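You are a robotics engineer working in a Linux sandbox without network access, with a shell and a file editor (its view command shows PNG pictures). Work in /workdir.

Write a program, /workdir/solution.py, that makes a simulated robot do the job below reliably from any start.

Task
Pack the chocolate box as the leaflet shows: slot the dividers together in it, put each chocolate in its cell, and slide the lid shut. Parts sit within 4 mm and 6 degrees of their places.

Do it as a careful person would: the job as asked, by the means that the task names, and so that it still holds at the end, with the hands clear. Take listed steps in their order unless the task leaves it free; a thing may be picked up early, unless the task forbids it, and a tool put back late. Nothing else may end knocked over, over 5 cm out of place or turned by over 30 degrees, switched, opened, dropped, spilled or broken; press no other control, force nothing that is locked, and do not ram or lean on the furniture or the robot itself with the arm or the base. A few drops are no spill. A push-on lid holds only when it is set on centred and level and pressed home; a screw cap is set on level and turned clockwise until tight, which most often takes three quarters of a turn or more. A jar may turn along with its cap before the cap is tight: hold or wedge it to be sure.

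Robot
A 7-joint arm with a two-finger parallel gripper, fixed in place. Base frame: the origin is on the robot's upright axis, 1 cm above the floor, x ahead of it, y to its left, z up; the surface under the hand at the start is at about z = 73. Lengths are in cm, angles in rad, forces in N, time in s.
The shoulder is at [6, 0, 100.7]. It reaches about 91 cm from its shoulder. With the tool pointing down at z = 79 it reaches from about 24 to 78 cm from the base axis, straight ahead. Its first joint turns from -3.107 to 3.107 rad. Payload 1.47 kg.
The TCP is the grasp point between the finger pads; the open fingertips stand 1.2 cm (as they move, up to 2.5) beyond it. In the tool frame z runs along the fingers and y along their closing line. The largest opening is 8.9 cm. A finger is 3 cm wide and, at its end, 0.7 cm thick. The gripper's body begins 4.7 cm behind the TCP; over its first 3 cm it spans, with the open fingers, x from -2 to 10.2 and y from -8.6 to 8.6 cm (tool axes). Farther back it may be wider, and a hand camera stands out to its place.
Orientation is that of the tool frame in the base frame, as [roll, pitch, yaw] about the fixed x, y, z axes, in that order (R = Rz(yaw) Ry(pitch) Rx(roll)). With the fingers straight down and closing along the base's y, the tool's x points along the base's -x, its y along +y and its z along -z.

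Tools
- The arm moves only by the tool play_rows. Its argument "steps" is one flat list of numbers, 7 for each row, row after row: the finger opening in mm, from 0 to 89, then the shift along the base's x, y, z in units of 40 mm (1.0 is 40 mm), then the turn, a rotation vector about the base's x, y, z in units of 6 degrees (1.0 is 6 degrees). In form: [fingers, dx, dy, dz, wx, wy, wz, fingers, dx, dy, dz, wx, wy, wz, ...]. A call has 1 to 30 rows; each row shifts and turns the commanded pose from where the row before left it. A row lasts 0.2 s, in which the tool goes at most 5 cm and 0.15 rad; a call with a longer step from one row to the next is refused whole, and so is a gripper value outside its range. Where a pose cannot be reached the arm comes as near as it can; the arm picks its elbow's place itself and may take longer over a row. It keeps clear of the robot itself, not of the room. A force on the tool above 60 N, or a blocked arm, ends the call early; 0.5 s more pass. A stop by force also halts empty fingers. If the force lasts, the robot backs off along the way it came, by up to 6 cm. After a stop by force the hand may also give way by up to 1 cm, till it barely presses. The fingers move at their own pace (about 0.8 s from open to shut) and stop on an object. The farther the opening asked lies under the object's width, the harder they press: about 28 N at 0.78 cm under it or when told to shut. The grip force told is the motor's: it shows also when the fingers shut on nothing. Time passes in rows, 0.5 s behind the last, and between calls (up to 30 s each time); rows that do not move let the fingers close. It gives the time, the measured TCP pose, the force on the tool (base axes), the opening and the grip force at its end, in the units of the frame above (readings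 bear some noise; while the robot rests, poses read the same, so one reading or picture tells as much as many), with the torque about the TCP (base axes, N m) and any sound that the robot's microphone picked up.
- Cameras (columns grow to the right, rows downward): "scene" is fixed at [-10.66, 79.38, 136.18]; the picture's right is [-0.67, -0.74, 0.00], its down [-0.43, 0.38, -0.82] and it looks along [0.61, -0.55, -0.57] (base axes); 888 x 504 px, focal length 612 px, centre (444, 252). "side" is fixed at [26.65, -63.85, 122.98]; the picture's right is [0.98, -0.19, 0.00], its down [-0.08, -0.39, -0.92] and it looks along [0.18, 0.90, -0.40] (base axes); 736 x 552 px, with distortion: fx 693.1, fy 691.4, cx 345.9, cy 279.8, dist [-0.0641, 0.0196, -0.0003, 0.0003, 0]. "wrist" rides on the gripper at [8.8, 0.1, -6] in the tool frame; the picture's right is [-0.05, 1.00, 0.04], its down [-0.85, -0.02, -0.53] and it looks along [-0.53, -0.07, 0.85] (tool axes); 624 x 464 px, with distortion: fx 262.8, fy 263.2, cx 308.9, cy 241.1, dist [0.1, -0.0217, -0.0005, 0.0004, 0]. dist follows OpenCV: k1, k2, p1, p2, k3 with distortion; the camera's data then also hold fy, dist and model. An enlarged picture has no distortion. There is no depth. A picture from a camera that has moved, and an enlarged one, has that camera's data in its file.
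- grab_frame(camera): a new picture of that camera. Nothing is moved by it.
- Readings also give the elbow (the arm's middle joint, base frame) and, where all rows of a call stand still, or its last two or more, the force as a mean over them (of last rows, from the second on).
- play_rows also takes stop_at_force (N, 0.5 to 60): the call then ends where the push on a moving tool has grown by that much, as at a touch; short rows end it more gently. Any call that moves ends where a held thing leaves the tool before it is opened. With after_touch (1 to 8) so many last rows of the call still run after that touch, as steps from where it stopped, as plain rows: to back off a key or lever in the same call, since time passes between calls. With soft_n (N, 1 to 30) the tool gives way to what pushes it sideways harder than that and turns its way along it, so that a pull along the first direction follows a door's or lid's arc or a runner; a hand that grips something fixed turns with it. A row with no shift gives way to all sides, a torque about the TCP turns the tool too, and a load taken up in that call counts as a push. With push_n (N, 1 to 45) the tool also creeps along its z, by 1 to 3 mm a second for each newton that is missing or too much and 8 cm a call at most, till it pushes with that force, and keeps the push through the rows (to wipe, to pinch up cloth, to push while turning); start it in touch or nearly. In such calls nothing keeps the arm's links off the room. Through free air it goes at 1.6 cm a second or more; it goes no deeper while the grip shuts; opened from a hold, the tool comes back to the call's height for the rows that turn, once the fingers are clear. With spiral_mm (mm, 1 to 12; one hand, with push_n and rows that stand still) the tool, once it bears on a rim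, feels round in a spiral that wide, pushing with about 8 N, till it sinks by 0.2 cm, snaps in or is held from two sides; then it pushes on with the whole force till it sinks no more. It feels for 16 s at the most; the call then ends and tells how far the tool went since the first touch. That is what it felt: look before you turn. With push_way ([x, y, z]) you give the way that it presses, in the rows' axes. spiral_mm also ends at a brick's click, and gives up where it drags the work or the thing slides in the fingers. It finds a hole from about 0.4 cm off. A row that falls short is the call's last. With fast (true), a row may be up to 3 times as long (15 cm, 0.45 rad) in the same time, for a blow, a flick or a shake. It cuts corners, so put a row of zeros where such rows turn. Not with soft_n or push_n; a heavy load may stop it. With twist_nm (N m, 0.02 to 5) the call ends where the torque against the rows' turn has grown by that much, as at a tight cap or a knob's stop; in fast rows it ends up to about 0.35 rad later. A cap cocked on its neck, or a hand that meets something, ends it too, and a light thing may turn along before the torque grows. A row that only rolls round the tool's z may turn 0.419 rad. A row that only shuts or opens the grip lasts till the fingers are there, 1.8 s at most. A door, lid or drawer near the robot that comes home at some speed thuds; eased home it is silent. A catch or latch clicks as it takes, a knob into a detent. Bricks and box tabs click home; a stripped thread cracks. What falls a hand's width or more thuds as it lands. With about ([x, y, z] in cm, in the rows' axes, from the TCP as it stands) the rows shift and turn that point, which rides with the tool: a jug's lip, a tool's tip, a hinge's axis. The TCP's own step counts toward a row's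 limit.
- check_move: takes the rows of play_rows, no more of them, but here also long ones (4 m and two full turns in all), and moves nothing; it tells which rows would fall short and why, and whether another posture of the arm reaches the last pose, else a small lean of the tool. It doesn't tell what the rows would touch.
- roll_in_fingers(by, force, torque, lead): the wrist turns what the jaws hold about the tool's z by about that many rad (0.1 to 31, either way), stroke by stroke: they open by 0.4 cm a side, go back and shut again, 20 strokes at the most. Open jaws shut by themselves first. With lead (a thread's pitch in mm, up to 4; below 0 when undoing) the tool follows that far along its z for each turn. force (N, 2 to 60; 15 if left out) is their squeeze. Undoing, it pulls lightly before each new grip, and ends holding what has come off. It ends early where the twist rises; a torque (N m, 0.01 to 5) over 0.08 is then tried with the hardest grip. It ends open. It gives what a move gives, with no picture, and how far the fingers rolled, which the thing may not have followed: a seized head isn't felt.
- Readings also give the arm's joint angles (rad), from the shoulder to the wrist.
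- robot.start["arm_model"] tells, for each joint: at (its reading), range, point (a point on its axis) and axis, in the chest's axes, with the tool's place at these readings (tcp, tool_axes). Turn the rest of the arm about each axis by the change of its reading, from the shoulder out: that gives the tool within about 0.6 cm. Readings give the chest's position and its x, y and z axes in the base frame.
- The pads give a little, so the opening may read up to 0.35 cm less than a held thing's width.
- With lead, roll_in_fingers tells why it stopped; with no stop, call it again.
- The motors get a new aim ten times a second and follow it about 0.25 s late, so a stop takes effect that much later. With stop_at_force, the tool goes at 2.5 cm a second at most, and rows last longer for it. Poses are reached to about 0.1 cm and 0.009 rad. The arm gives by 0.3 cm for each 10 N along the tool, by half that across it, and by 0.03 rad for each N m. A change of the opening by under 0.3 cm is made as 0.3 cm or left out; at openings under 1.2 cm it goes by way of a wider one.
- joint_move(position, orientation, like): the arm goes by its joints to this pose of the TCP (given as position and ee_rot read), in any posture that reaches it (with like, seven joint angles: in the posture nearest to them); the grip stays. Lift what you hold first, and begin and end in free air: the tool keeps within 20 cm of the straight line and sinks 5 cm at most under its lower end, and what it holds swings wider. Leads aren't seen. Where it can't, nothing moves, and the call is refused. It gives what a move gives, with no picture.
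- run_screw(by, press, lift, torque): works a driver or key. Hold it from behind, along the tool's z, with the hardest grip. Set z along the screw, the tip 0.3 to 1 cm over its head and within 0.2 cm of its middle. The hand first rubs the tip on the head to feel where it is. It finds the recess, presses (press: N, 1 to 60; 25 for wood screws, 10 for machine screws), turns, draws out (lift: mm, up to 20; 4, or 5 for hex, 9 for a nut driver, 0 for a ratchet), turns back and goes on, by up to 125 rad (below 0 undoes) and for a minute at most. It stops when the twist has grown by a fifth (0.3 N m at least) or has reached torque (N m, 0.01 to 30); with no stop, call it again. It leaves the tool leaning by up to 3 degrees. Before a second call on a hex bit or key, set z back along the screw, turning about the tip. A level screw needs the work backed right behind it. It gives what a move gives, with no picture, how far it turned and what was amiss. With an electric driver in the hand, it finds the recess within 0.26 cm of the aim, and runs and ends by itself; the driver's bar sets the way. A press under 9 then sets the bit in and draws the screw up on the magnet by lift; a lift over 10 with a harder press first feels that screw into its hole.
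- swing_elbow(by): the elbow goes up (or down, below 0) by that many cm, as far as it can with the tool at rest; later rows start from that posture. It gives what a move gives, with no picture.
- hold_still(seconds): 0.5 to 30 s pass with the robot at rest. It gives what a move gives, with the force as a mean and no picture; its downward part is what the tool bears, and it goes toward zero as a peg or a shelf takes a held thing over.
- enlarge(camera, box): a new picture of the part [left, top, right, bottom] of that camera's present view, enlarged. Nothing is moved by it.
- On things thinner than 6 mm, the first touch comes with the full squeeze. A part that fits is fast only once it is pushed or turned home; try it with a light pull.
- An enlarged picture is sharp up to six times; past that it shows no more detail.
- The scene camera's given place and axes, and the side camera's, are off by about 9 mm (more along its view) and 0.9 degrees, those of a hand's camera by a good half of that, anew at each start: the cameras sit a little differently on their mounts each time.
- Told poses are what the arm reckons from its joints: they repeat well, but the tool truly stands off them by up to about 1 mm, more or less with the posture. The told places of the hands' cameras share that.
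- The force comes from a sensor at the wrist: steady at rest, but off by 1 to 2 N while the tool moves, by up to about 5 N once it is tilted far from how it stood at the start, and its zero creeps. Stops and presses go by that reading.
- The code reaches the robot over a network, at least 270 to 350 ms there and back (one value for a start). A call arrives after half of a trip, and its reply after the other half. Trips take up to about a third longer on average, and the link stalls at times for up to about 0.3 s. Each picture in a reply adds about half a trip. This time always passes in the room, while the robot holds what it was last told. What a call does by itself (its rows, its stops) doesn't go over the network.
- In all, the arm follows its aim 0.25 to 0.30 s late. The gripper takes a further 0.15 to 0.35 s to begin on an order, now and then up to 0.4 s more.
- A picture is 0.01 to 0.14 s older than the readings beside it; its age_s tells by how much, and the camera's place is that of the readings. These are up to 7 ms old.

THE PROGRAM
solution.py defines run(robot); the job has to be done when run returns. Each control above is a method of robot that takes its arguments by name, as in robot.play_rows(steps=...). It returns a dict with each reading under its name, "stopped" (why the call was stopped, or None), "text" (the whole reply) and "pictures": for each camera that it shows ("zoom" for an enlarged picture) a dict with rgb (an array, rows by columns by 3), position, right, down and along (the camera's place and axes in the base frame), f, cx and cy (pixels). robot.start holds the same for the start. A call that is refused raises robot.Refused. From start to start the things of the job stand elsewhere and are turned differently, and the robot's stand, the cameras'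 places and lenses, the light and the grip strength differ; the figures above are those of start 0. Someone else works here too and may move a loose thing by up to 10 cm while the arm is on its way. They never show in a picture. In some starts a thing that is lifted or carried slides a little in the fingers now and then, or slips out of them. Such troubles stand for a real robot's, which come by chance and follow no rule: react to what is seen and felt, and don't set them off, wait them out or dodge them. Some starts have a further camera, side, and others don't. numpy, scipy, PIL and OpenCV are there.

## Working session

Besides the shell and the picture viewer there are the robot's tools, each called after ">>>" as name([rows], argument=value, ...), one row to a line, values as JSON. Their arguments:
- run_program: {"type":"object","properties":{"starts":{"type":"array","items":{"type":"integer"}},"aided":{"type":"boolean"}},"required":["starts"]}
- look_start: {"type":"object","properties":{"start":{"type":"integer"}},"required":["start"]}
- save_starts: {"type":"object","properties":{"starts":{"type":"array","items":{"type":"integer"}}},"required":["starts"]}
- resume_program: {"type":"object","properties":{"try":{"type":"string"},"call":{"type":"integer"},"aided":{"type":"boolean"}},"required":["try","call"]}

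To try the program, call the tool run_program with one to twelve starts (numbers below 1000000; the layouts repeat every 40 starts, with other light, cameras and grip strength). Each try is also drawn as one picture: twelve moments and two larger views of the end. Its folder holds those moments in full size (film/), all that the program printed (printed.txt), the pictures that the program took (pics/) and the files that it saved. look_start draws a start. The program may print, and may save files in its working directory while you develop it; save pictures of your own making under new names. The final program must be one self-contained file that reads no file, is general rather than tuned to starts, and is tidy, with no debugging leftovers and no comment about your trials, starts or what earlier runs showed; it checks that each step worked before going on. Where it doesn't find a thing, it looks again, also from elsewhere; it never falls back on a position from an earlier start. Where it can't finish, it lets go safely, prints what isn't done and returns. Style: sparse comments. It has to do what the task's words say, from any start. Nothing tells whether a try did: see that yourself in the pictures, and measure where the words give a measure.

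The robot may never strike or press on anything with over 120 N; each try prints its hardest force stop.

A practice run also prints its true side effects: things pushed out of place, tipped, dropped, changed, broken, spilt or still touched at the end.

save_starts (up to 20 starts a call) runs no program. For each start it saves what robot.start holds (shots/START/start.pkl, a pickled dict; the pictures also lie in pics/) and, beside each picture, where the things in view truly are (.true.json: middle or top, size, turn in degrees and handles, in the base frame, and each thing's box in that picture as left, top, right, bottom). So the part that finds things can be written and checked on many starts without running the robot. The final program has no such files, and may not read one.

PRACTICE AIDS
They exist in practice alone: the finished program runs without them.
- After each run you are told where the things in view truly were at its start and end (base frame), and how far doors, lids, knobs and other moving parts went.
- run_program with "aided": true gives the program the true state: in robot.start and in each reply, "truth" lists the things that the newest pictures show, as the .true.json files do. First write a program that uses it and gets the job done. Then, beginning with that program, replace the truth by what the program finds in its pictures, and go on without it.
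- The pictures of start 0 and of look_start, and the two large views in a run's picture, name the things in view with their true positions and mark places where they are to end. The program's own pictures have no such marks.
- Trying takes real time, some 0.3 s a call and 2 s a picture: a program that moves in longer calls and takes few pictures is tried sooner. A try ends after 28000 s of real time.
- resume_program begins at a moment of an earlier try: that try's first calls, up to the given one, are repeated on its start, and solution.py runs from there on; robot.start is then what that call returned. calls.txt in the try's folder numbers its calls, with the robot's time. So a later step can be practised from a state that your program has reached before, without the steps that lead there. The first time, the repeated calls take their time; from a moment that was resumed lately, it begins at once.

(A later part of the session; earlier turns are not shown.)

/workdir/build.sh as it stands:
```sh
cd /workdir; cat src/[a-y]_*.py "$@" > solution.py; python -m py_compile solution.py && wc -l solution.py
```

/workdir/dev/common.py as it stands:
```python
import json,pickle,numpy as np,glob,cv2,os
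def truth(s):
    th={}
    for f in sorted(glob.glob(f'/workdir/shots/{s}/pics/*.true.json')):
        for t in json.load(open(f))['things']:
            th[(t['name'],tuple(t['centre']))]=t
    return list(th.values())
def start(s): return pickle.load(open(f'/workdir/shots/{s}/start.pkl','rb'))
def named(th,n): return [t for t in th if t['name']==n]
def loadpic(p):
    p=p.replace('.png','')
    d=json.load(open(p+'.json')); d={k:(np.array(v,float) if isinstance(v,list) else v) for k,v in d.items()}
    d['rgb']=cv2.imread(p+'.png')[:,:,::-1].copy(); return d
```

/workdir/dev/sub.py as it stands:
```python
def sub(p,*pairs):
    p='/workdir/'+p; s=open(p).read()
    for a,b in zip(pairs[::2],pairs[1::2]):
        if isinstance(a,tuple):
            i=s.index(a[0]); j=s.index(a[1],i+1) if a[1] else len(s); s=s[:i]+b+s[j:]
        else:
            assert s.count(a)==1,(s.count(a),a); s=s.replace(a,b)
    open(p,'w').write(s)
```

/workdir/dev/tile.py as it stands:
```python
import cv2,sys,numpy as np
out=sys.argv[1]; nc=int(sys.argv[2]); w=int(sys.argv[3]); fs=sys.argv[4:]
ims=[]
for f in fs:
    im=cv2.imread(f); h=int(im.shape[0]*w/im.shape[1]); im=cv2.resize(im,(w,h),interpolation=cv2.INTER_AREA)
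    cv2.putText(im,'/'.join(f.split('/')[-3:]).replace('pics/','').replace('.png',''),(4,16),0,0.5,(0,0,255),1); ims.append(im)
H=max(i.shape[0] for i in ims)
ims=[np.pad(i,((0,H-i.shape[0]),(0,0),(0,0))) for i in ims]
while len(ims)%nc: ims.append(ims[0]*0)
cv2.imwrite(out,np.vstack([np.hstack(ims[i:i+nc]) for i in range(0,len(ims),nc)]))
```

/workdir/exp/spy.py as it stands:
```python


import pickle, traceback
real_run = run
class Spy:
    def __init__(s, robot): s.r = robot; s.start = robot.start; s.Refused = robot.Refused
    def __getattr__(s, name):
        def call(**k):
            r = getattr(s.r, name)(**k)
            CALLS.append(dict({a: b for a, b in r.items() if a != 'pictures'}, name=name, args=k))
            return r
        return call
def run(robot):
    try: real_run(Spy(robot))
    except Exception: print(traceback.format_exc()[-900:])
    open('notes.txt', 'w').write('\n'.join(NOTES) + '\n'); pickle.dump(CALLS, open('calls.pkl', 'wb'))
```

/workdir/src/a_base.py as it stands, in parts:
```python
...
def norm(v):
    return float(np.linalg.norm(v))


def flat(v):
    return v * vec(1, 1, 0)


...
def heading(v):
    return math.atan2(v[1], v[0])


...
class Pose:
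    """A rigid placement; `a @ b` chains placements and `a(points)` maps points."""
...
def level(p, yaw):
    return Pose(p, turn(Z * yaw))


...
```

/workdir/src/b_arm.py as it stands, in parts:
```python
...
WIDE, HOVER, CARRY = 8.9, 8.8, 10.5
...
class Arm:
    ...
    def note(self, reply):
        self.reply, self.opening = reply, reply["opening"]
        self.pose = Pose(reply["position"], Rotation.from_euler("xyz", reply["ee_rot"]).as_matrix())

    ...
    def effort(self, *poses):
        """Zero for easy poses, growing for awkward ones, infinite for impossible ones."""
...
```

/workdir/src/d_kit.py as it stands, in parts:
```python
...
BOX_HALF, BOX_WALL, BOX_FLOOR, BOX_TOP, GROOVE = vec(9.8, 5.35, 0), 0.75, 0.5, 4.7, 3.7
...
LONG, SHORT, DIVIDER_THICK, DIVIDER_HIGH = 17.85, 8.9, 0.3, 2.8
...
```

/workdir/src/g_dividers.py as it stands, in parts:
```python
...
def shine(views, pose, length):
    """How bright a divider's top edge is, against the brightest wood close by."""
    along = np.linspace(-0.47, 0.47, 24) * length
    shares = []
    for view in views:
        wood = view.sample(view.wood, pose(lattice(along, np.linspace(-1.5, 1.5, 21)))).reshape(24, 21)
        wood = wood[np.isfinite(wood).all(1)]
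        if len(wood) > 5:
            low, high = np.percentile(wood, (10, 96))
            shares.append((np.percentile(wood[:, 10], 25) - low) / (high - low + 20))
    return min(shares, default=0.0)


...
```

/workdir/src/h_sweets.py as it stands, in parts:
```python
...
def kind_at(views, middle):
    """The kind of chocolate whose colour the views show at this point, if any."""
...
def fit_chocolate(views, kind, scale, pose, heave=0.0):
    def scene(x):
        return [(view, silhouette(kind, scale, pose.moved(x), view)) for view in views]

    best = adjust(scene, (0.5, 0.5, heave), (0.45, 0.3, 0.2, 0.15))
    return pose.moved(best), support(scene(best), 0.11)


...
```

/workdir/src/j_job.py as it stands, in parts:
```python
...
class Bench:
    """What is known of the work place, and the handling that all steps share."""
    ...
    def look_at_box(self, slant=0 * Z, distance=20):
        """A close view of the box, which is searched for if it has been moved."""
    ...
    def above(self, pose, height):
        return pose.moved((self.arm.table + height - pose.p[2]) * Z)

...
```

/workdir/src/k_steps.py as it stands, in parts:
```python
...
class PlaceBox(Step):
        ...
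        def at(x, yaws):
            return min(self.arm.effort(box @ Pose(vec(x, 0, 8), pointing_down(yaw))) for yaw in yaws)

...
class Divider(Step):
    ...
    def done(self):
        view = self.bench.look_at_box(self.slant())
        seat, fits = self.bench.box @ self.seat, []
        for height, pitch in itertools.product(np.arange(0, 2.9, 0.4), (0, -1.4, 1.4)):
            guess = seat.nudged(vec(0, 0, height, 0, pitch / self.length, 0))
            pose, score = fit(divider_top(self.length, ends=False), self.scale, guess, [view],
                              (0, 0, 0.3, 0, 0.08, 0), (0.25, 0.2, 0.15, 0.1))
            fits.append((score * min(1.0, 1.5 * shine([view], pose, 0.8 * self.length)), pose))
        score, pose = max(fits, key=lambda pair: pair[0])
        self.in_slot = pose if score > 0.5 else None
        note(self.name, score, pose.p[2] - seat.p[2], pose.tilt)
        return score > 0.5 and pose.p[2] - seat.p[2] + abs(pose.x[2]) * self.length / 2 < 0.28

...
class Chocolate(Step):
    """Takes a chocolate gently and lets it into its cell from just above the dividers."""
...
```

View /workdir/viz/m.png

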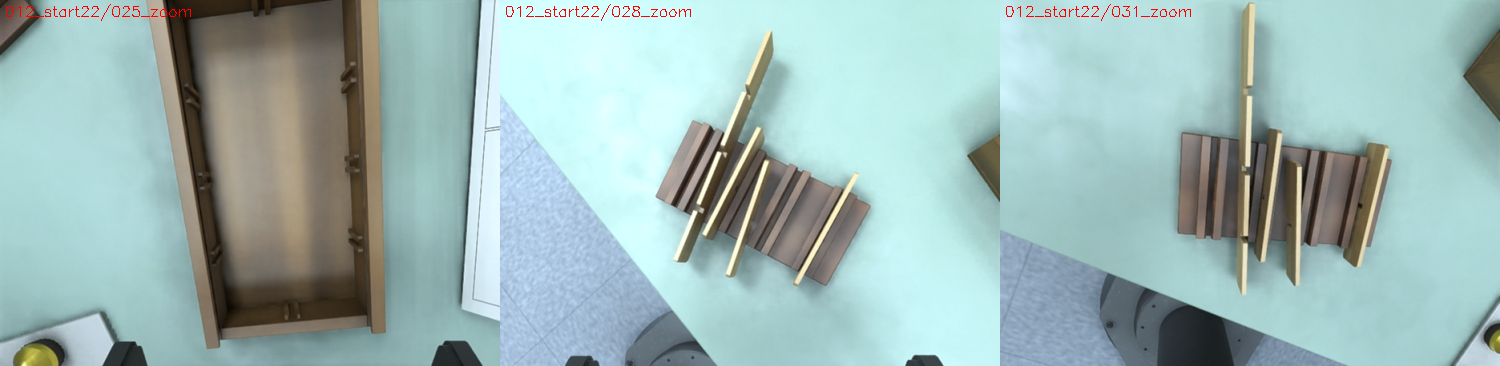

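```bash
cd /workdir/dev; python tile.py ../viz/m.png 2 624 ../runs/012_start22/pics/0{34,37}_zoom.png
```

```text
(no output)
```

View /workdir/viz/m.png

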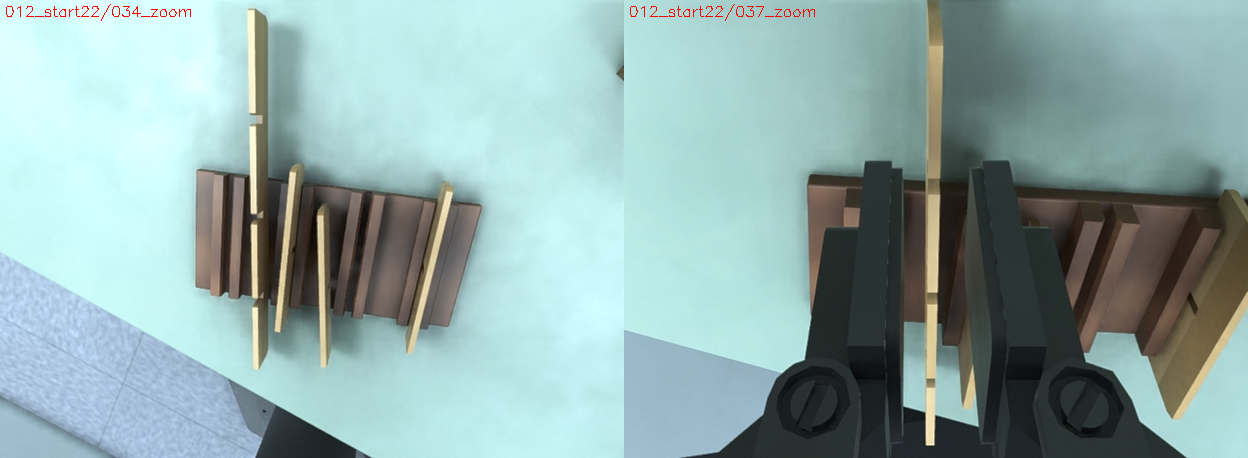

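```bash
cd /workdir/dev; cat > /tmp/e.py <<'E'
from sub import sub
sub('src/g_dividers.py',"""        wood = wood[np.isfinite(wood).all(1)]
        if len(wood) > 5:
            low, high = np.percentile(wood, (10, 96))""","""        wood = wood[np.isfinite(wood[:, 10])]
        if len(wood) > 5:
            low, high = np.nanpercentile(wood, (10, 96))""")
E
PYTHONPATH=$PYTHONPATH:. python /tmp/e.py
cat > t_calls.py <<'E'
from lib import *
C=pickle.load(open('/workdir/runs/%s/calls.pkl'%sys.argv[1],'rb'))
for i in range(int(sys.argv[2]),int(sys.argv[3])):
    c=C[i]; t=[(x['name'],x['centre'],x.get('turn')) for x in c.get('truth',[]) if any(k in x['name'] for k in sys.argv[4:]) and norm(np.array(x['centre'])-c['position'])<14] if c['name'] in('enlarge','grab_frame') else ''
    print(i+1,c['name'][:5],c.get('time'),c.get('position'),c.get('opening'),c.get('finger_force'),c.get('force'),c.get('stopped'),t)
E
python t_calls.py 012_start1 121 152 choc; python - <<'E'
import pickle
C=pickle.load(open('/workdir/runs/012_start1/calls.pkl','rb'))
for x in C[150]['truth']: print(x)
E
```

```text
{'name': 'chocolate box', 'centre': [50.9, 44.3, 75.8], 'size': [18.9, 10.3, 4.5], 'yaw': -50.0, 'tilt': 0, 'foot_top_z': [73.5, 78.0]}
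{'name': 'long divider', 'centre': [50.9, 44.3, 75.3], 'size': [17.3, 0.3, 2.7], 'yaw': -50.0, 'tilt': 0, 'foot_top_z': [74.0, 76.7]}
{'name': 'short divider', 'centre': [50.9, 44.3, 75.3], 'size': [8.7, 0.3, 2.7], 'yaw': -140.0, 'tilt': 0, 'foot_top_z': [74.0, 76.7]}
{'name': 'short divider', 'centre': [48.1, 47.7, 75.3], 'size': [8.7, 0.3, 2.7], 'yaw': -140.0, 'tilt': 0, 'foot_top_z': [74.0, 76.7]}
{'name': 'short divider', 'centre': [53.8, 40.9, 75.3], 'size': [8.7, 0.3, 2.7], 'yaw': -140.0, 'tilt': 0, 'foot_top_z': [74.0, 76.7]}
{'name': 'dark chocolate truffle', 'centre': [65.3, 13.4, 75.3], 'size': [2.8, 2.7, 2.5], 'yaw': 28.0, 'tilt': 0, 'foot_top_z': [74.1, 76.6]}
{'name': 'gold foil praline', 'centre': [61.7, 18.6, 75.5], 'size': [2.8, 2.7, 2.8], 'yaw': 67.0, 'tilt': 0, 'foot_top_z': [74.1, 76.9]}
{'name': 'white chocolate praline', 'centre': [58.3, 10.8, 75.1], 'size': [2.8, 2.7, 2.0], 'yaw': -162.0, 'tilt': 0, 'foot_top_z': [74.1, 76.1]}
{'name': 'red foil praline', 'centre': [56.9, 14.7, 75.2], 'size': [2.8, 2.7, 2.2], 'yaw': 118.0, 'tilt': 0, 'foot_top_z': [74.1, 76.3]}
{'name': 'white chocolate praline', 'centre': [54.3, 43.7, 75.0], 'size': [2.8, 2.7, 2.0], 'yaw': -169.0, 'tilt': 0, 'foot_top_z': [74.0, 76.0]}
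{'name': 'red foil praline', 'centre': [56.9, 40.7, 75.1], 'size': [2.8, 2.7, 2.2], 'yaw': -126.0, 'tilt': 0, 'foot_top_z': [74.0, 76.2]}
{'name': 'dark chocolate truffle', 'centre': [60.9, 4.6, 75.3], 'size': [2.8, 2.7, 2.5], 'yaw': 105.0, 'tilt': 0, 'foot_top_z': [74.1, 76.6]}
{'name': 'gold foil praline', 'centre': [53.7, 17.7, 75.5], 'size': [2.8, 2.7, 2.8], 'yaw': 60.0, 'tilt': 0, 'foot_top_z': [74.1, 76.9]}
{'name': 'sliding lid', 'centre': [73.5, 23.6, 75.7], 'size': [18.1, 9.4, 1.9], 'yaw': 110.0, 'tilt': 0, 'foot_top_z': [74.7, 76.6]}
{'name': 'chocolate platter', 'centre': [60.0, 13.9, 73.8], 'size': [21.9, 12.5, 0.6], 'yaw': -51.0, 'tilt': 0, 'foot_top_z': [73.5, 74.1]}
{'name': 'divider block', 'centre': [26.3, 60.3, 74.2], 'size': [15.3, 6.8, 1.4], 'yaw': -66.0, 'tilt': 0, 'foot_top_z': [73.5, 74.9]}Traceback (most recent call last):
  File "/workdir/dev/t_calls.py", line 4, in <module>
    c=C[i]; t=[(x['name'],x['centre'],x.get('turn')) for x in c.get('truth',[]) if any(k in x['name'] for k in sys.argv[4:]) and norm(np.array(x['centre'])-c['position'])<14] if c['name'] in('enlarge','grab_frame') else ''
                                                                                                                                                            ~^^^^^^^^^^^^
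KeyError: 'position'
```

```bash
cd /workdir/dev; cat > t_calls.py <<'E'
from lib import *
C=pickle.load(open('/workdir/runs/%s/calls.pkl'%sys.argv[1],'rb'))
pos=None
for i,c in enumerate(C):
    pos=c.get('position',pos)
    if not int(sys.argv[2])<=i+1<=int(sys.argv[3]): continue
    t=[(x['name'][:9],x['centre'],x['yaw'],x['tilt']) for x in c.get('truth',[]) if any(k in x['name'] for k in sys.argv[4:]) and norm(np.array(x['centre'])-pos)<14] if c['name'] in('enlarge','grab_frame') else ''
    if 'position' in c: print(i+1,c['name'][:5],c.get('time'),c['position'],c.get('opening'),c.get('finger_force'),c.get('force'),c['args'].get('steps',[0])[0].__round__(1),c.get('stopped') or '')
    else: print(i+1,c['name'][:5],t)
E
python t_calls.py 012_start1 121 152 praline
```

```text
121 play_ 249.0 [56.86, 23.63, 82.28] 3.43 0.1 [-0.7, 0.4, 0.5] 34.9 
122 enlar [('gold foil', [61.7, 18.6, 75.5], 67.0, 0), ('red foil ', [56.9, 14.7, 75.2], 118.0, 0), ('red foil ', [56.8, 23.7, 75.2], -135.0, 0), ('gold foil', [53.7, 17.7, 75.5], 60.0, 0)]
123 play_ 252.2 [56.84, 23.63, 77.9] 3.43 0.0 [-0.6, 0.4, 0.2] 34.9 
124 play_ 253.7 [56.84, 23.63, 77.91] 2.68 4.5 [-0.1, 0.5, 0.4] 24.9 
125 play_ 256.2 [56.83, 23.58, 84.06] 2.68 4.4 [-0.5, 0.3, -0.3] 24.9 
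126 play_ 258.9 [56.75, 40.8, 84.07] 2.68 4.4 [-0.4, 0.3, 0.2] 24.9 
127 grab_ [('red foil ', [56.8, 40.8, 81.3], -126.0, 0)]
128 play_ 261.2 [56.92, 40.71, 81.23] 2.68 4.1 [-0.4, 0.4, 0.4] 24.9 
129 play_ 262.7 [56.79, 40.75, 81.35] 2.68 3.6 [-0.2, 0.4, 0.3] 24.9 
130 play_ 264.1 [56.84, 40.73, 81.22] 2.68 3.6 [-0.4, 0.2, 0.2] 24.9 
131 play_ 266.2 [56.86, 40.76, 79.55] 2.68 4.2 [-0.6, 0.7, 0.4] 24.9 
132 play_ 267.8 [56.85, 40.74, 79.53] 2.93 0.0 [-0.3, 0.3, 0.5] 29.4 
133 play_ 269.5 [56.82, 40.8, 84.07] 2.93 0.1 [-0.5, 0.1, 0.3] 29.4 
134 play_ 271.8 [46.34, 39.4, 87.69] 2.93 0.1 [0.0, 0.4, 0.1] 29.4 
135 enlar []
136 play_ 275.6 [52.75, 12.73, 93.39] 8.89 0.1 [-0.6, 0.3, 0.3] 89.0 
137 enlar []
138 play_ 280.0 [66.3, 9.02, 82.32] 3.43 0.1 [-0.1, -0.1, 0.2] 34.9 
139 swing 281.2 [66.29, 9.05, 82.35] 3.43 0.0 [0.1, 0.0, 0.4] 0 
140 enlar [('gold foil', [61.7, 18.6, 75.5], 67.0, 0), ('white cho', [58.3, 10.8, 75.1], -162.0, 0), ('red foil ', [56.9, 14.7, 75.2], 118.0, 0), ('white cho', [66.4, 9.1, 75.1], 108.0, 0)]
141 play_ 284.7 [66.31, 9.07, 77.79] 3.43 0.0 [-0.3, -0.1, 0.3] 34.9 
142 play_ 286.2 [66.31, 9.06, 77.88] 2.64 4.3 [-0.5, 0.0, 0.3] 24.9 
143 play_ 288.7 [66.32, 9.03, 83.99] 2.64 3.9 [-0.2, 0.0, 0.1] 24.9 
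144 play_ 293.6 [54.11, 44.12, 83.98] 2.64 3.5 [-0.2, -0.2, 0.2] 24.9 
145 grab_ [('white cho', [54.2, 44.1, 81.1], -168.0, 0), ('red foil ', [56.9, 40.7, 75.1], -126.0, 0)]
146 play_ 295.9 [54.08, 44.07, 81.28] 2.64 4.1 [-0.2, -0.1, 0.1] 24.9 
147 play_ 298.4 [54.07, 44.04, 79.48] 2.64 3.9 [-0.1, -0.2, 0.2] 24.9 
148 play_ 300.0 [54.08, 44.03, 79.48] 2.93 0.1 [-0.3, -0.3, 0.4] 29.4 
149 play_ 301.7 [54.06, 44.04, 84.07] 2.93 0.0 [0.1, -0.2, 0.4] 29.4 
150 play_ 303.8 [46.48, 39.37, 87.82] 2.93 0.1 [-0.3, 0.0, 0.3] 29.4 
151 enlar []
152 play_ 306.1 [46.44, 39.39, 87.8] 2.93 0.1 [-0.4, 0.0, 0.3] 29.4 
```

```bash
cd /workdir; cat > exp/drop.py <<'E'


def _drops(self, grip):
    top = BOX_TOP if self.cell[0] < -5 else GROOVE if self.cell[0] > 5 else BOX_FLOOR + DIVIDER_HIGH
    foot = flat(self.cell) + (top * self.scale + 0.12 + 1.2 * math.sin(grip.tilt)) * Z - self.tip
    poses = [self.bench.box @ level(foot, yaw - heading(grip.y)) @ grip for yaw in (0, math.pi)]
    return [(self.arm.effort(pose, self.bench.above(pose, CARRY)), pose) for pose in poses]
Chocolate.drops = _drops
_let = Bench.let_go
COUNT = [0]
def _insert(self, grip, old=Chocolate.insert):
    COUNT[0] += 1
    self.extra = (0.15, 0.5, 1.0, 2.0)[(COUNT[0] + COUNT[0] // 5 + int(self.bench.box.p[0] * 10)) % 4]
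    def lg(b, o):
        self.at = self.arm.pose
        _let(b, self.width + self.extra)
    Bench.let_go = lg
    try: old(self, grip)
    finally: Bench.let_go = _let
Chocolate.insert = _insert
def _done(self):
    view = self.bench.look_at_box()
    cell = self.bench.box(self.cell)
    pose, score = fit_chocolate([view], self.kind, self.scale, Pose(cell))
    there = score > 0.5 and kind_at([view], pose(1.9 * self.scale * Z)) == self.kind
    if hasattr(self, 'at'):
        note('DROP', self.kind, self.cell[0], self.extra, score, there, flat(pose.p - self.at.p) @ self.at.R, ((pose.p - cell) @ self.bench.box.R)[:2], level=2)
    return there
Chocolate.done = _done
E
bash build.sh exp/drop.py exp/spy.py; sed -i "s/note(self.name, score, pose.p\[2\] - seat.p\[2\], pose.tilt)/note(self.name, score, pose.p[2] - seat.p[2], pose.tilt, level=2)/" src/k_steps.py; bash build.sh exp/drop.py exp/spy.py
```

```text
1591 solution.py
1591 solution.py
```

>>> run_program(starts=[1,22,5,39], aided=true)

```text
start 1: the program ran to its end; ended at 659 s after 335 calls; force stops 0; side effects: none; picture: runs/013_start1/film.png
truly, at the start (base frame, cm): chocolate box middle [50.6, 44.2, 75.8], turned 20.0 degrees; long divider middle [23.2, 67.3, 75.4], turned 39.0 degrees; short divider middle [25.6, 62.1, 75.4], turned -157.0 degrees; short divider middle [27.5, 57.3, 75.4], turned -152.0 degrees; short divider middle [27.3, 53.5, 75.4], turned -161.0 degrees; dark chocolate truffle middle [65.3, 13.4, 75.3], turned 28.0 degrees; gold foil praline middle [61.7, 18.6, 75.5], turned 67.0 degrees; white chocolate praline middle [58.3, 10.8, 75.1], turned -162.0 degrees; red foil praline middle [56.9, 14.7, 75.2], turned 118.0 degrees; white chocolate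 praline middle [66.4, 9.1, 75.1], turned 108.0 degrees; red foil praline middle [56.8, 23.7, 75.2], turned -135.0 degrees; dark chocolate truffle middle [60.9, 4.6, 75.3], turned 105.0 degrees; gold foil praline middle [53.7, 17.7, 75.5], turned 60.0 degrees; sliding lid middle [73.5, 23.6, 75.7], turned 110.0 degrees; chocolate platter middle [60.0, 13.9, 73.8], turned -51.0 degrees
truly, at the end (base frame, cm): chocolate box middle [50.7, 44.4, 75.8], turned -50.0 degrees; long divider middle [50.7, 44.4, 75.3], turned -50.0 degrees; short divider middle [47.8, 47.8, 75.3], turned -139.0 degrees; short divider middle [53.6, 41.0, 75.3], turned -140.0 degrees; short divider middle [50.7, 44.4, 75.3], turned -140.0 degrees; dark chocolate truffle middle [48.2, 50.9, 75.2], turned 53.0 degrees; gold foil praline middle [51.0, 47.5, 75.4], turned 92.0 degrees; white chocolate praline middle [45.0, 48.2, 75.0], turned -139.0 degrees; red foil praline middle [47.5, 44.6, 75.1], turned -156.0 degrees; white chocolate praline middle [54.0, 44.2, 75.0], turned -168.0 degrees; red foil praline middle [56.7, 40.8, 75.1], turned -125.0 degrees; dark chocolate truffle middle [50.5, 41.2, 75.2], turned 147.0 degrees; gold foil praline middle [53.3, 37.9, 75.4], turned 114.0 degrees; sliding lid middle [73.9, 23.8, 75.7], turned 110.0 degrees; chocolate box leaflet middle [73.6, 60.3, 87.8], turned -42.0 degrees; divider block middle [26.3, 60.4, 74.2], turned -67.0 degrees
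#20 calibration 0.97 18.82 [50.52 44.21 73.56] 20.07 [-0.05 -0.001 -0.52]
#24 moving box [0.005 -0.05 -0.002] -70.04 0.70
#271 lid grip 0.000 -3 0.09
The lid: the fingers met something on the way down.
#275 at [70.46 31.55 79.26] 532.60 stopped in row 9: the force on the tool changed by as much as was asked; the commanded pose now lies on the row's line, as far along as the tool got
#278 lid at 0.000 -0.03
#282 lid grip 0.000 -3 0.17
The lid: the fingers met something on the way down.
#286 at [70.57 31.51 79.25] 556.10 stopped in row 9: the force on the tool changed by as much as was asked; the commanded pose now lies on the row's line, as far along as the tool got
#289 lid at 0.000 -0.03
#293 lid grip 0.000 -3 0.23
The lid: the fingers met something on the way down.
#299 at [70.67 31.56 79.26] 582.40 stopped in row 9: the force on the tool changed by as much as was asked; the commanded pose now lies on the row's line, as far along as the tool got
#302 lid at 0.000 -0.03
#306 lid grip 0.000 -3 0.23
The lid: the fingers met something on the way down.
#310 at [70.69 31.62 79.25] 605.80 stopped in row 9: the force on the tool changed by as much as was asked; the commanded pose now lies on the row's line, as far along as the tool got
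#313 lid at 0.000 -0.03
#317 lid grip 0.000 -3 0.21
The lid: the fingers met something on the way down.
#321 at [70.84 31.68 79.25] 629.20 stopped in row 9: the force on the tool changed by as much as was asked; the commanded pose now lies on the row's line, as far along as the tool got
#324 lid at 0.000 -0.03
#328 lid grip 0.000 -3 0.06
The lid: the fingers met something on the way down.
#332 at [70.91 31.64 79.26] 652.60 stopped in row 9: the force on the tool changed by as much as was asked; the commanded pose now lies on the row's line, as far along as the tool got
#335 lid at 0.000 -0.03
Not done from this step on. The lid: it did not work after several attempts.

start 22: the program ran to its end; ended at 350 s after 183 calls; force stops 0; side effects: cb red0 broken; picture: runs/013_start22/film.png
truly, at the start (base frame, cm): chocolate box middle [43.9, 43.6, 76.4], turned -51.0 degrees; long divider middle [16.0, 46.2, 76.0], turned 73.0 degrees; short divider middle [17.1, 43.9, 76.0], turned -112.0 degrees; short divider middle [18.5, 41.4, 76.0], turned -103.0 degrees; short divider middle [24.1, 41.1, 76.0], turned -112.0 degrees; dark chocolate truffle middle [33.0, 19.0, 76.0], turned 20.0 degrees; gold foil praline middle [41.6, 12.8, 76.1], turned -79.0 degrees; white chocolate praline middle [36.7, 15.8, 75.8], turned -150.0 degrees; red foil praline middle [47.2, 6.7, 75.9], turned 103.0 degrees; white chocolate praline middle [49.1, 17.0, 75.8], turned -28.0 degrees; red foil praline middle [52.4, 11.8, 75.9], turned 98.0 degrees; dark chocolate truffle middle [43.7, 19.1, 76.0], turned 52.0 degrees; gold foil praline middle [36.7, 23.6, 76.1], turned -79.0 degrees; sliding lid middle [60.9, 29.3, 76.0], turned -150.0 degrees; chocolate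 platter middle [43.4, 16.7, 74.4], turned -39.0 degrees
truly, at the end (base frame, cm): chocolate box middle [44.1, 43.8, 76.4], turned -51.0 degrees; long divider middle [44.1, 43.7, 75.9], turned -51.0 degrees; short divider middle [41.3, 47.4, 75.9], turned -141.0 degrees; short divider middle [44.1, 43.7, 75.9], turned -141.0 degrees; short divider middle [47.0, 40.2, 75.9], turned -142.0 degrees; dark chocolate truffle middle [33.0, 19.0, 76.0], turned 20.0 degrees; gold foil praline middle [41.6, 12.8, 76.1], turned -79.0 degrees; white chocolate praline middle [36.7, 15.8, 75.8], turned -150.0 degrees; red foil praline middle [47.1, 7.0, 75.9], turned 103.0 degrees; white chocolate praline middle [49.1, 17.0, 75.8], turned -28.0 degrees; red foil praline middle [50.3, 40.0, 75.7], turned 112.0 degrees; dark chocolate truffle middle [43.7, 19.1, 76.0], turned 52.0 degrees; gold foil praline middle [36.7, 23.6, 76.1], turned -79.0 degrees; sliding lid middle [60.9, 29.3, 76.0], turned -150.0 degrees; divider block middle [18.8, 43.2, 74.8], turned -22.0 degrees; chocolate platter middle [43.4, 16.7, 74.4], turned -39.0 degrees
#19 calibration 0.97 19.35 [43.88 43.61 74.07] -50.96 [0.10 -0.19 -0.49]
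Chocolate 1 (red): the fingers did not get hold of the part.
#136 at [47.08 6.71 78.42] 264.70 None
Chocolate 1 (red): the fingers did not get hold of the part.
#147 at [47.15 6.72 78.39] 284.60 None
Chocolate 1 (red): the fingers did not get hold of the part.
#158 at [47.03 6.81 78.43] 304.50 None
Chocolate 1 (red): the fingers did not get hold of the part.
#169 at [47.09 6.95 78.36] 324.20 None
Chocolate 1 (red): the fingers did not get hold of the part.
#179 at [47.02 7.09 78.40] 342.50 None
Not done from this step on. Chocolate 1 (red): it did not work after several attempts.

start 5: the program ran to its end; ended at 720 s after 367 calls; force stops 0; side effects: none; picture: runs/013_start5/film.png
truly, at the start (base frame, cm): chocolate box middle [25.0, 50.2, 76.4], turned 126.0 degrees; long divider middle [5.9, 72.4, 75.4], turned 55.0 degrees; short divider middle [13.6, 70.2, 76.0], turned -118.0 degrees; short divider middle [15.9, 69.1, 76.0], turned -118.0 degrees; short divider middle [17.9, 68.2, 76.0], turned -121.0 degrees; dark chocolate truffle middle [47.9, 9.5, 75.9], turned -1.0 degrees; gold foil praline middle [45.5, 21.9, 76.1], turned 88.0 degrees; white chocolate praline middle [39.7, 15.4, 75.7], turned -105.0 degrees; red foil praline middle [36.6, 18.2, 75.8], turned 4.0 degrees; white chocolate praline middle [44.4, 14.4, 75.7], turned -101.0 degrees; red foil praline middle [52.7, 14.2, 75.8], turned 20.0 degrees; dark chocolate truffle middle [38.7, 27.0, 75.9], turned -174.0 degrees; gold foil praline middle [49.1, 16.9, 76.1], turned 95.0 degrees; sliding lid middle [52.4, 36.6, 76.2], turned -48.0 degrees; chocolate platter middle [44.8, 17.2, 74.4], turned -37.0 degrees
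truly, at the end (base frame, cm): chocolate box middle [25.0, 50.4, 76.4], turned 146.0 degrees; long divider middle [25.0, 50.4, 75.9], turned 146.0 degrees; short divider middle [21.3, 52.9, 75.9], turned -123.0 degrees; short divider middle [28.8, 47.9, 75.9], turned -124.0 degrees; short divider middle [25.0, 50.4, 75.9], turned -124.0 degrees; dark chocolate truffle middle [29.3, 44.8, 75.8], turned 41.0 degrees; gold foil praline middle [25.6, 47.2, 76.0], turned 115.0 degrees; white chocolate praline middle [31.9, 48.6, 75.6], turned -80.0 degrees; red foil praline middle [28.1, 51.1, 75.7], turned 75.0 degrees; white chocolate praline middle [21.9, 49.8, 75.6], turned -58.0 degrees; red foil praline middle [18.3, 52.2, 75.7], turned 92.0 degrees; dark chocolate truffle middle [24.5, 53.6, 75.8], turned -161.0 degrees; gold foil praline middle [20.7, 56.1, 76.0], turned 136.0 degrees; sliding lid middle [52.4, 36.6, 76.2], turned -47.0 degrees; divider block middle [14.2, 70.0, 74.8], turned -28.0 degrees; chocolate box leaflet middle [40.6, 74.5, 88.3], turned -34.0 degrees
#19 calibration 0.96 19.09 [24.96 50.25 74.04] 126.44 [-0.19 -0.65 -0.69]
#23 moving box [0.006 0.03 -0.008] 19.97 0.70
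Chocolate 7 (red): the arm does not reach its goal.
#279 at [-22.61 44.33 114.98] 530.00 None
#302 lid grip 0.000 0 0.31
The lid: the fingers met something on the way down.
#307 at [58.25 30.24 78.99] 586.10 stopped in row 9: the force on the tool changed by as much as was asked; the commanded pose now lies on the row's line, as far along as the tool got
#310 lid at 0.000 -0.04
#314 lid grip 0.000 0 0.20
The lid: the fingers met something on the way down.
#318 at [58.13 30.22 78.95] 611.00 stopped in row 9: the force on the tool changed by as much as was asked; the commanded pose now lies on the row's line, as far along as the tool got
#321 lid at 0.000 -0.04
#325 lid grip 0.000 0 7.15
The lid: the fingers met something on the way down.
#330 at [57.95 29.96 79.06] 637.20 stopped in row 10: the force on the tool changed by as much as was asked; the commanded pose now lies on the row's line, as far along as the tool got
#333 lid at 0.000 -0.03
#337 lid grip 0.000 0 7.10
The lid: the fingers met something on the way down.
#342 at [58.04 30.08 79.09] 663.30 stopped in row 10: the force on the tool changed by as much as was asked; the commanded pose now lies on the row's line, as far along as the tool got
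#345 lid at 0.000 -0.03
#349 lid grip 0.000 0 7.16
The lid: the fingers met something on the way down.
#353 at [58.06 30.03 79.06] 688.00 stopped in row 9: the force on the tool changed by as much as was asked; the commanded pose now lies on the row's line, as far along as the tool got
#356 lid at 0.000 -0.03
#360 lid grip 0.000 0 7.02
The lid: the fingers met something on the way down.
#364 at [58.11 30.11 79.06] 712.80 stopped in row 11: the force on the tool changed by as much as was asked; the commanded pose now lies on the row's line, as far along as the tool got
#367 lid at 0.000 -0.03
Not done from this step on. The lid: it did not work after several attempts.

start 39: the program ran to its end; ended at 894 s after 467 calls; force stops 0; side effects: none; picture: runs/013_start39/film.png
truly, at the start (base frame, cm): chocolate box middle [38.9, 62.6, 75.4], turned 157.0 degrees; long divider middle [10.0, 70.0, 75.1], turned 34.0 degrees; short divider middle [10.1, 65.6, 75.1], turned -149.0 degrees; short divider middle [14.7, 64.5, 75.1], turned -149.0 degrees; short divider middle [15.0, 62.0, 75.1], turned -147.0 degrees; dark chocolate truffle middle [43.6, 29.5, 75.0], turned 77.0 degrees; gold foil praline middle [51.2, 22.3, 75.2], turned -22.0 degrees; white chocolate praline middle [47.3, 26.2, 74.8], turned -26.0 degrees; red foil praline middle [52.1, 18.5, 74.9], turned 172.0 degrees; white chocolate praline middle [48.2, 32.7, 74.8], turned 68.0 degrees; red foil praline middle [58.8, 22.5, 74.9], turned -175.0 degrees; dark chocolate truffle middle [44.5, 36.1, 75.0], turned -95.0 degrees; gold foil praline middle [56.1, 26.7, 75.2], turned 41.0 degrees; sliding lid middle [58.4, 42.9, 75.1], turned -111.0 degrees; divider block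 middle [12.2, 66.5, 73.9], turned -57.0 degrees
truly, at the end (base frame, cm): chocolate box middle [31.0, 64.9, 75.4], turned 167.0 degrees; long divider middle [31.0, 64.9, 75.0], turned -13.0 degrees; short divider middle [26.8, 65.9, 75.0], turned 77.0 degrees; short divider middle [35.2, 64.0, 75.0], turned -103.0 degrees; short divider middle [31.0, 64.8, 75.0], turned -103.0 degrees; dark chocolate truffle middle [36.7, 61.4, 74.9], turned 115.0 degrees; gold foil praline middle [32.6, 62.3, 77.7], turned -21.0 degrees; white chocolate praline middle [28.5, 63.2, 74.7], turned 49.0 degrees; red foil praline middle [52.1, 18.5, 74.9], turned 172.0 degrees; white chocolate praline middle [48.2, 32.7, 74.8], turned 68.0 degrees; red foil praline middle [24.4, 64.3, 74.8], turned -82.0 degrees; dark chocolate truffle middle [44.5, 36.1, 75.0], turned -95.0 degrees; gold foil praline middle [32.6, 62.3, 75.0], turned 86.0 degrees; sliding lid middle [58.4, 42.9, 75.1], turned -111.0 degrees; divider block middle [12.1, 66.6, 73.9], turned -57.0 degrees; chocolate box leaflet middle [55.0, 81.5, 85.5], turned -45.0 degrees
#19 calibration 0.95 18.14 [38.91 62.57 73.16] 157.33 [-0.25 -0.12 0.26]
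#23 moving box [-2.01 -3.99 -0.05] 9.99 0.70
Making room for the lid: the box is no longer where it was.
#25 at [37.07 58.27 81.98] 47.80 None
#32 box searched 1.00 [2.27 -4.89 -0.05]
#34 moving box [-10.29 6.91 0.02] 10.77 0.70
Chocolate 3 (gold): the arm does not reach its goal.
#241 at [-21.49 45.14 114.22] 471.80 None
Chocolate 5 (gold): the arm does not reach its goal.
#294 at [-21.29 45.37 114.15] 569.20 None
Chocolate 5 (gold): the arm does not reach its goal.
#328 at [-23.40 43.51 114.15] 633.20 None
Chocolate 5 (gold): the arm does not reach its goal.
#362 at [-22.31 44.59 114.13] 696.60 None
Chocolate 5 (gold): the arm does not reach its goal.
#396 at [-22.37 44.41 114.13] 759.50 None
Chocolate 5 (gold): the arm does not reach its goal.
#430 at [-22.86 44.05 114.12] 822.80 None
Chocolate 5 (gold): the arm does not reach its goal.
#464 at [-22.33 44.43 114.14] 886.40 None
Not done from this step on. Chocolate 5 (gold): it did not work after several attempts.
```

```bash
cd /workdir; grep -h DROP runs/013_*/notes.txt | cut -d' ' -f2- | awk '!s[$2 $3 $4 $7]++' | head -50; sed -n '/sweets/,$p' runs/013_start22/notes.txt | head -16; cd dev; python t_calls.py 013_start22 118 137 red
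```

```text
DROP red 6.63 0.15 0.75 True [0.04 -0.21 0.001] [-0.27 -0.007]
DROP white 2.21 0.15 0.82 True [-0.03 0.04 0.000] [0.03 0.04]
DROP gold -2.21 1.00 1.00 True [-0.12 0.03 -0.000] [-0.014 -0.05]
DROP dark -6.63 2.00 0.89 True [-0.05 0.02 0.000] [0.02 0.001]
DROP gold 6.63 0.50 0.82 True [-0.12 0.11 -0.000] [0.12 -0.06]
DROP dark 2.21 1.00 0.89 True [-0.05 0.002 -0.000] [0.007 0.06]
DROP red -2.21 2.00 0.61 True [0.02 -0.05 0.000] [-0.007 -0.013]
DROP white -6.63 0.15 0.57 True [0.36 0.03 0.001] [0.005 0.42]
DROP red 6.81 1.00 0.82 False [0.05 -0.25 0.000] [-0.24 0.09]
DROP red 6.81 1.00 0.79 False [0.09 -0.23 0.000] [-0.24 0.11]
DROP red 6.81 1.00 0.89 False [0.08 -0.19 0.000] [-0.20 0.10]
DROP red 6.81 1.00 0.82 False [0.07 -0.25 0.000] [-0.24 0.10]
DROP red 6.81 1.00 0.75 False [0.03 -0.21 -0.000] [-0.21 0.04]
DROP red 6.39 2.00 0.68 True [0.10 0.26 -0.001] [-0.24 -0.12]
DROP white 2.13 0.15 0.82 True [-0.09 -0.10 0.000] [0.05 0.04]
DROP gold -2.13 0.50 1.00 False [0.09 -0.013 -0.000] [0.06 -0.05]
DROP gold -2.13 1.00 0.36 False [-0.33 0.14 0.001] [-0.19 0.31]
DROP gold -2.13 1.00 0.61 True [-0.03 -0.09 0.000] [0.02 0.014]
DROP dark -6.39 0.15 0.79 True [0.20 -0.07 0.000] [0.06 -0.05]
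DROP red 6.72 2.00 0.82 True [0.24 0.33 0.001] [-0.31 -0.22]
DROP white 2.24 0.15 0.71 True [0.07 -0.016 -0.000] [0.05 -0.08]
DROP gold -2.24 0.15 0.86 True [0.05 -0.04 0.000] [0.05 -0.07]
DROP dark -6.72 0.50 0.68 True [-0.007 0.08 0.000] [0.015 -0.06]
DROP gold 6.72 0.15 0.71 True [0.06 -0.12 -0.000] [0.008 -0.09]
DROP dark 2.24 0.15 1.00 True [-0.07 0.005 0.000] [-0.04 -0.08]
DROP red -2.24 1.00 0.82 False [0.09 -0.06 -0.000] [0.07 0.006]
DROP white -6.72 1.00 0.64 True [0.05 0.16 -0.000] [-0.11 -0.012]
#114 sweets 8
#116 hover 1.00 [-0.006 -0.06 0.000] 0.000
#119 took 2.69 2.76 5.00 [0.006 0.02 0.04]
#122 box 0.99 [0.007 0.03 0.03]
#125 drop [0.002 -0.007 -0.006] None 4.70
#129 box 0.95 [-0.04 -0.03 -0.03]
#129 DROP red 6.81 1.00 0.82 False [0.05 -0.25 0.000] [-0.24 0.09]
#131 sweets 7
#133 hover 1.00 [-0.004 -0.05 0.000] 0.000
#136 took 2.50 2.76 0.10 [-0.04 0.02 0.02]
#136 at [47.08 6.71 78.42] 264.70 None
#140 box 0.95 [0.03 -0.013 -0.016]
#140 DROP red 6.81 1.00 0.79 False [0.09 -0.23 0.000] [-0.24 0.11]
#142 sweets 7
#144 hover 0.75 [0.007 -0.06 0.000] 0.000
#147 took 2.54 2.76 0.60 [0.04 -0.06 -0.005]
118 play_ 232.2 [52.39, 11.79, 78.43] 3.55 0.0 [0.2, -0.2, 0.2] 35.6 
119 play_ 233.8 [52.41, 11.79, 78.44] 2.69 5.0 [-0.3, -0.3, 2.4] 25.6 
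120 play_ 236.3 [52.43, 11.77, 84.52] 2.69 5.2 [0.1, 0.0, 0.0] 25.6 
121 play_ 239.8 [50.19, 39.84, 84.58] 2.69 4.3 [0.0, -0.2, -0.2] 25.6 
122 grab_ [('red foil ', [50.3, 39.9, 82.0], 121.0, 0)]
123 play_ 242.0 [50.22, 39.96, 81.7] 2.69 5.3 [0.0, -0.1, 0.1] 25.6 
124 play_ 243.5 [50.19, 39.92, 81.8] 2.69 4.5 [0.0, -0.1, 0.0] 25.6 
125 play_ 245.3 [50.21, 39.92, 80.38] 2.69 4.7 [0.1, -0.1, 0.2] 25.6 
126 play_ 246.6 [50.22, 39.92, 80.4] 3.71 0.0 [0.0, 0.0, 0.2] 37.6 
127 play_ 248.3 [50.2, 39.95, 84.6] 3.71 0.0 [0.0, 0.0, 0.3] 37.6 
128 play_ 250.6 [40.39, 38.59, 88.66] 3.71 0.0 [0.0, -0.3, 0.6] 37.6 
129 enlar []
130 play_ 254.2 [36.95, 12.74, 94.32] 8.89 0.1 [0.2, -0.3, 0.2] 89.0 
131 enlar []
132 play_ 257.5 [47.17, 6.74, 82.85] 3.55 0.0 [0.1, -0.1, 0.3] 35.6 
133 enlar [('red foil ', [47.2, 6.7, 75.9], 103.0, 0)]
134 play_ 259.5 [47.13, 6.7, 82.86] 3.55 0.0 [0.0, -0.1, 0.2] 35.6 
135 play_ 262.2 [47.08, 6.68, 78.3] 3.55 0.0 [-0.1, -0.1, -0.3] 35.6 
136 play_ 264.7 [47.08, 6.71, 78.42] 2.5 0.1 [0.0, -0.1, 0.2] 25.6 
137 play_ 266.3 [47.08, 6.71, 78.43] 3.55 0.0 [0.1, -0.1, 0.2] 35.6 
```

```bash
cd /workdir; python - <<'E'
import pickle
C=pickle.load(open('/workdir/runs/013_start22/calls.pkl','rb'))
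for i in (119,135,136,147,158,169,179): print(i,C[i-1]['text'][:700].replace('\n',' | ').split('joint angles')[0], '...',C[i-1]['text'].split('chest axes')[1][60:200])
E
cat runs/013_start22/printed.txt | tail -5; ls runs/013_start22/pics/*.png | tail -22 | head -9;grep took runs/013_start*/notes.txt | awk '$4>2'
```

```text
119 time: 233.8 | position: [52.41, 11.79, 78.44] | ee_rot: [-3.142, -0.003, 0.265] | force: [-0.3, -0.3, 2.4] | mean force: [-0.08, -0.18, 1.05] | torque: [0.05, -0.01, 0.02] | opening: 2.69 | finger_force: 5.0 |  ... 
135 time: 262.2 | position: [47.08, 6.68, 78.3] | ee_rot: [-3.138, -0.002, 0.26] | force: [-0.1, -0.1, -0.3] | torque: [0.01, -0.01, 0.01] | opening: 3.55 | finger_force: 0.0 |  ... 
136 time: 264.7 | position: [47.08, 6.71, 78.42] | ee_rot: [-3.138, -0.003, 0.26] | force: [0.0, -0.1, 0.2] | mean force: [0.03, -0.04, 0.22] | torque: [0.02, -0.01, 0.01] | opening: 2.5 | finger_force: 0.1 |  ... 
147 time: 284.6 | position: [47.15, 6.72, 78.39] | ee_rot: [3.14, 0.0, 0.26] | force: [0.0, 0.0, 0.1] | mean force: [0.11, -0.04, 0.14] | torque: [0.02, 0.0, 0.01] | opening: 2.54 | finger_force: 0.6 |  ... 
158 time: 304.5 | position: [47.03, 6.81, 78.43] | ee_rot: [3.141, 0.009, 0.258] | force: [0.2, -0.1, 0.2] | mean force: [0.17, -0.16, 0.2] | torque: [0.02, 0.01, 0.01] | opening: 2.54 | finger_force: 0.1 |  ... 
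169 time: 324.2 | position: [47.09, 6.95, 78.36] | ee_rot: [-3.14, 0.004, 0.263] | force: [0.0, -0.2, 0.2] | mean force: [-0.03, -0.15, 0.18] | torque: [0.02, -0.01, 0.01] | opening: 2.57 | finger_force: 0.1 |  ... 
179 time: 342.5 | position: [47.02, 7.09, 78.4] | ee_rot: [3.138, 0.002, 0.263] | force: [0.1, -0.1, 0.3] | mean force: [0.11, -0.24, 0.28] | torque: [0.02, 0.0, 0.01] | opening: 2.61 | finger_force: 0.1 |  ... 
Chocolate 1 (red): the fingers did not get hold of the part.
#169 at [47.09 6.95 78.36] 324.20 None
Chocolate 1 (red): the fingers did not get hold of the part.
#179 at [47.02 7.09 78.40] 342.50 None
Not done from this step on. Chocolate 1 (red): it did not work after several attempts.
runs/013_start22/pics/123_zoom.png
runs/013_start22/pics/131_wrist.png
runs/013_start22/pics/138_zoom.png
runs/013_start22/pics/142_zoom.png
runs/013_start22/pics/144_zoom.png
runs/013_start22/pics/151_wrist.png
runs/013_start22/pics/159_zoom.png
runs/013_start22/pics/161_zoom.png
runs/013_start22/pics/163_zoom.png
runs/013_start1/notes.txt:#134 took 2.68 2.69 4.60 [-0.05 -0.020 0.03]
runs/013_start1/notes.txt:#152 took 2.68 2.69 3.60 [-0.013 -0.08 -0.03]
runs/013_start1/notes.txt:#169 took 2.68 2.69 3.00 [0.019 0.04 -0.05]
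runs/013_start1/notes.txt:#188 took 2.64 2.69 4.00 [-0.03 -0.018 0.06]
runs/013_start1/notes.txt:#203 took 2.60 2.69 1.70 [0.04 0.06 0.05]
runs/013_start1/notes.txt:#222 took 2.60 2.69 2.10 [0.03 -0.05 0.004]
runs/013_start1/notes.txt:#240 took 2.68 2.69 3.70 [-0.09 0.03 0.08]
runs/013_start1/notes.txt:#258 took 2.64 2.69 3.80 [-0.013 0.03 -0.11]
runs/013_start22/notes.txt:#119 took 2.69 2.76 5.00 [0.006 0.02 0.04]
runs/013_start22/notes.txt:#136 took 2.50 2.76 0.10 [-0.04 0.02 0.02]
runs/013_start22/notes.txt:#147 took 2.54 2.76 0.60 [0.04 -0.06 -0.005]
runs/013_start22/notes.txt:#158 took 2.54 2.76 0.10 [-0.03 0.03 0.03]
runs/013_start22/notes.txt:#169 took 2.57 2.76 0.10 [0.018 0.05 -0.04]
runs/013_start22/notes.txt:#179 took 2.61 2.76 0.10 [0.001 0.10 0.005]
runs/013_start39/notes.txt:#147 took 2.60 2.59 6.40 [-0.012 0.04 0.06]
runs/013_start39/notes.txt:#164 took 2.57 2.59 6.70 [0.02 -0.06 0.03]
runs/013_start39/notes.txt:#182 took 2.57 2.59 5.90 [0.02 0.008 0.05]
runs/013_start39/notes.txt:#198 took 2.60 2.59 4.50 [0.04 -0.03 0.016]
runs/013_start39/notes.txt:#251 took 2.57 2.59 3.90 [0.003 -0.09 0.018]
runs/013_start5/notes.txt:#131 took 2.64 2.73 2.20 [-0.05 -0.008 0.003]
runs/013_start5/notes.txt:#148 took 2.73 2.73 4.80 [-0.011 -0.013 -0.08]
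runs/013_start5/notes.txt:#165 took 2.73 2.73 4.10 [-0.03 0.004 0.013]
runs/013_start5/notes.txt:#181 took 2.73 2.73 4.00 [0.09 -0.010 0.11]
runs/013_start5/notes.txt:#200 took 2.67 2.73 3.60 [-0.06 0.06 0.05]
runs/013_start5/notes.txt:#216 took 2.64 2.73 2.70 [0.05 0.03 0.001]
runs/013_start5/notes.txt:#232 took 2.73 2.73 4.30 [-0.007 0.03 0.04]
runs/013_start5/notes.txt:#288 took 2.73 2.73 5.00 [-0.06 -0.000 -0.08]
```

```bash
cd /workdir/dev; python tile.py ../viz/m.png 3 450 ../runs/013_start22/pics/{123,138,142,144,161,163}_zoom.png
```

```text
(no output)
```

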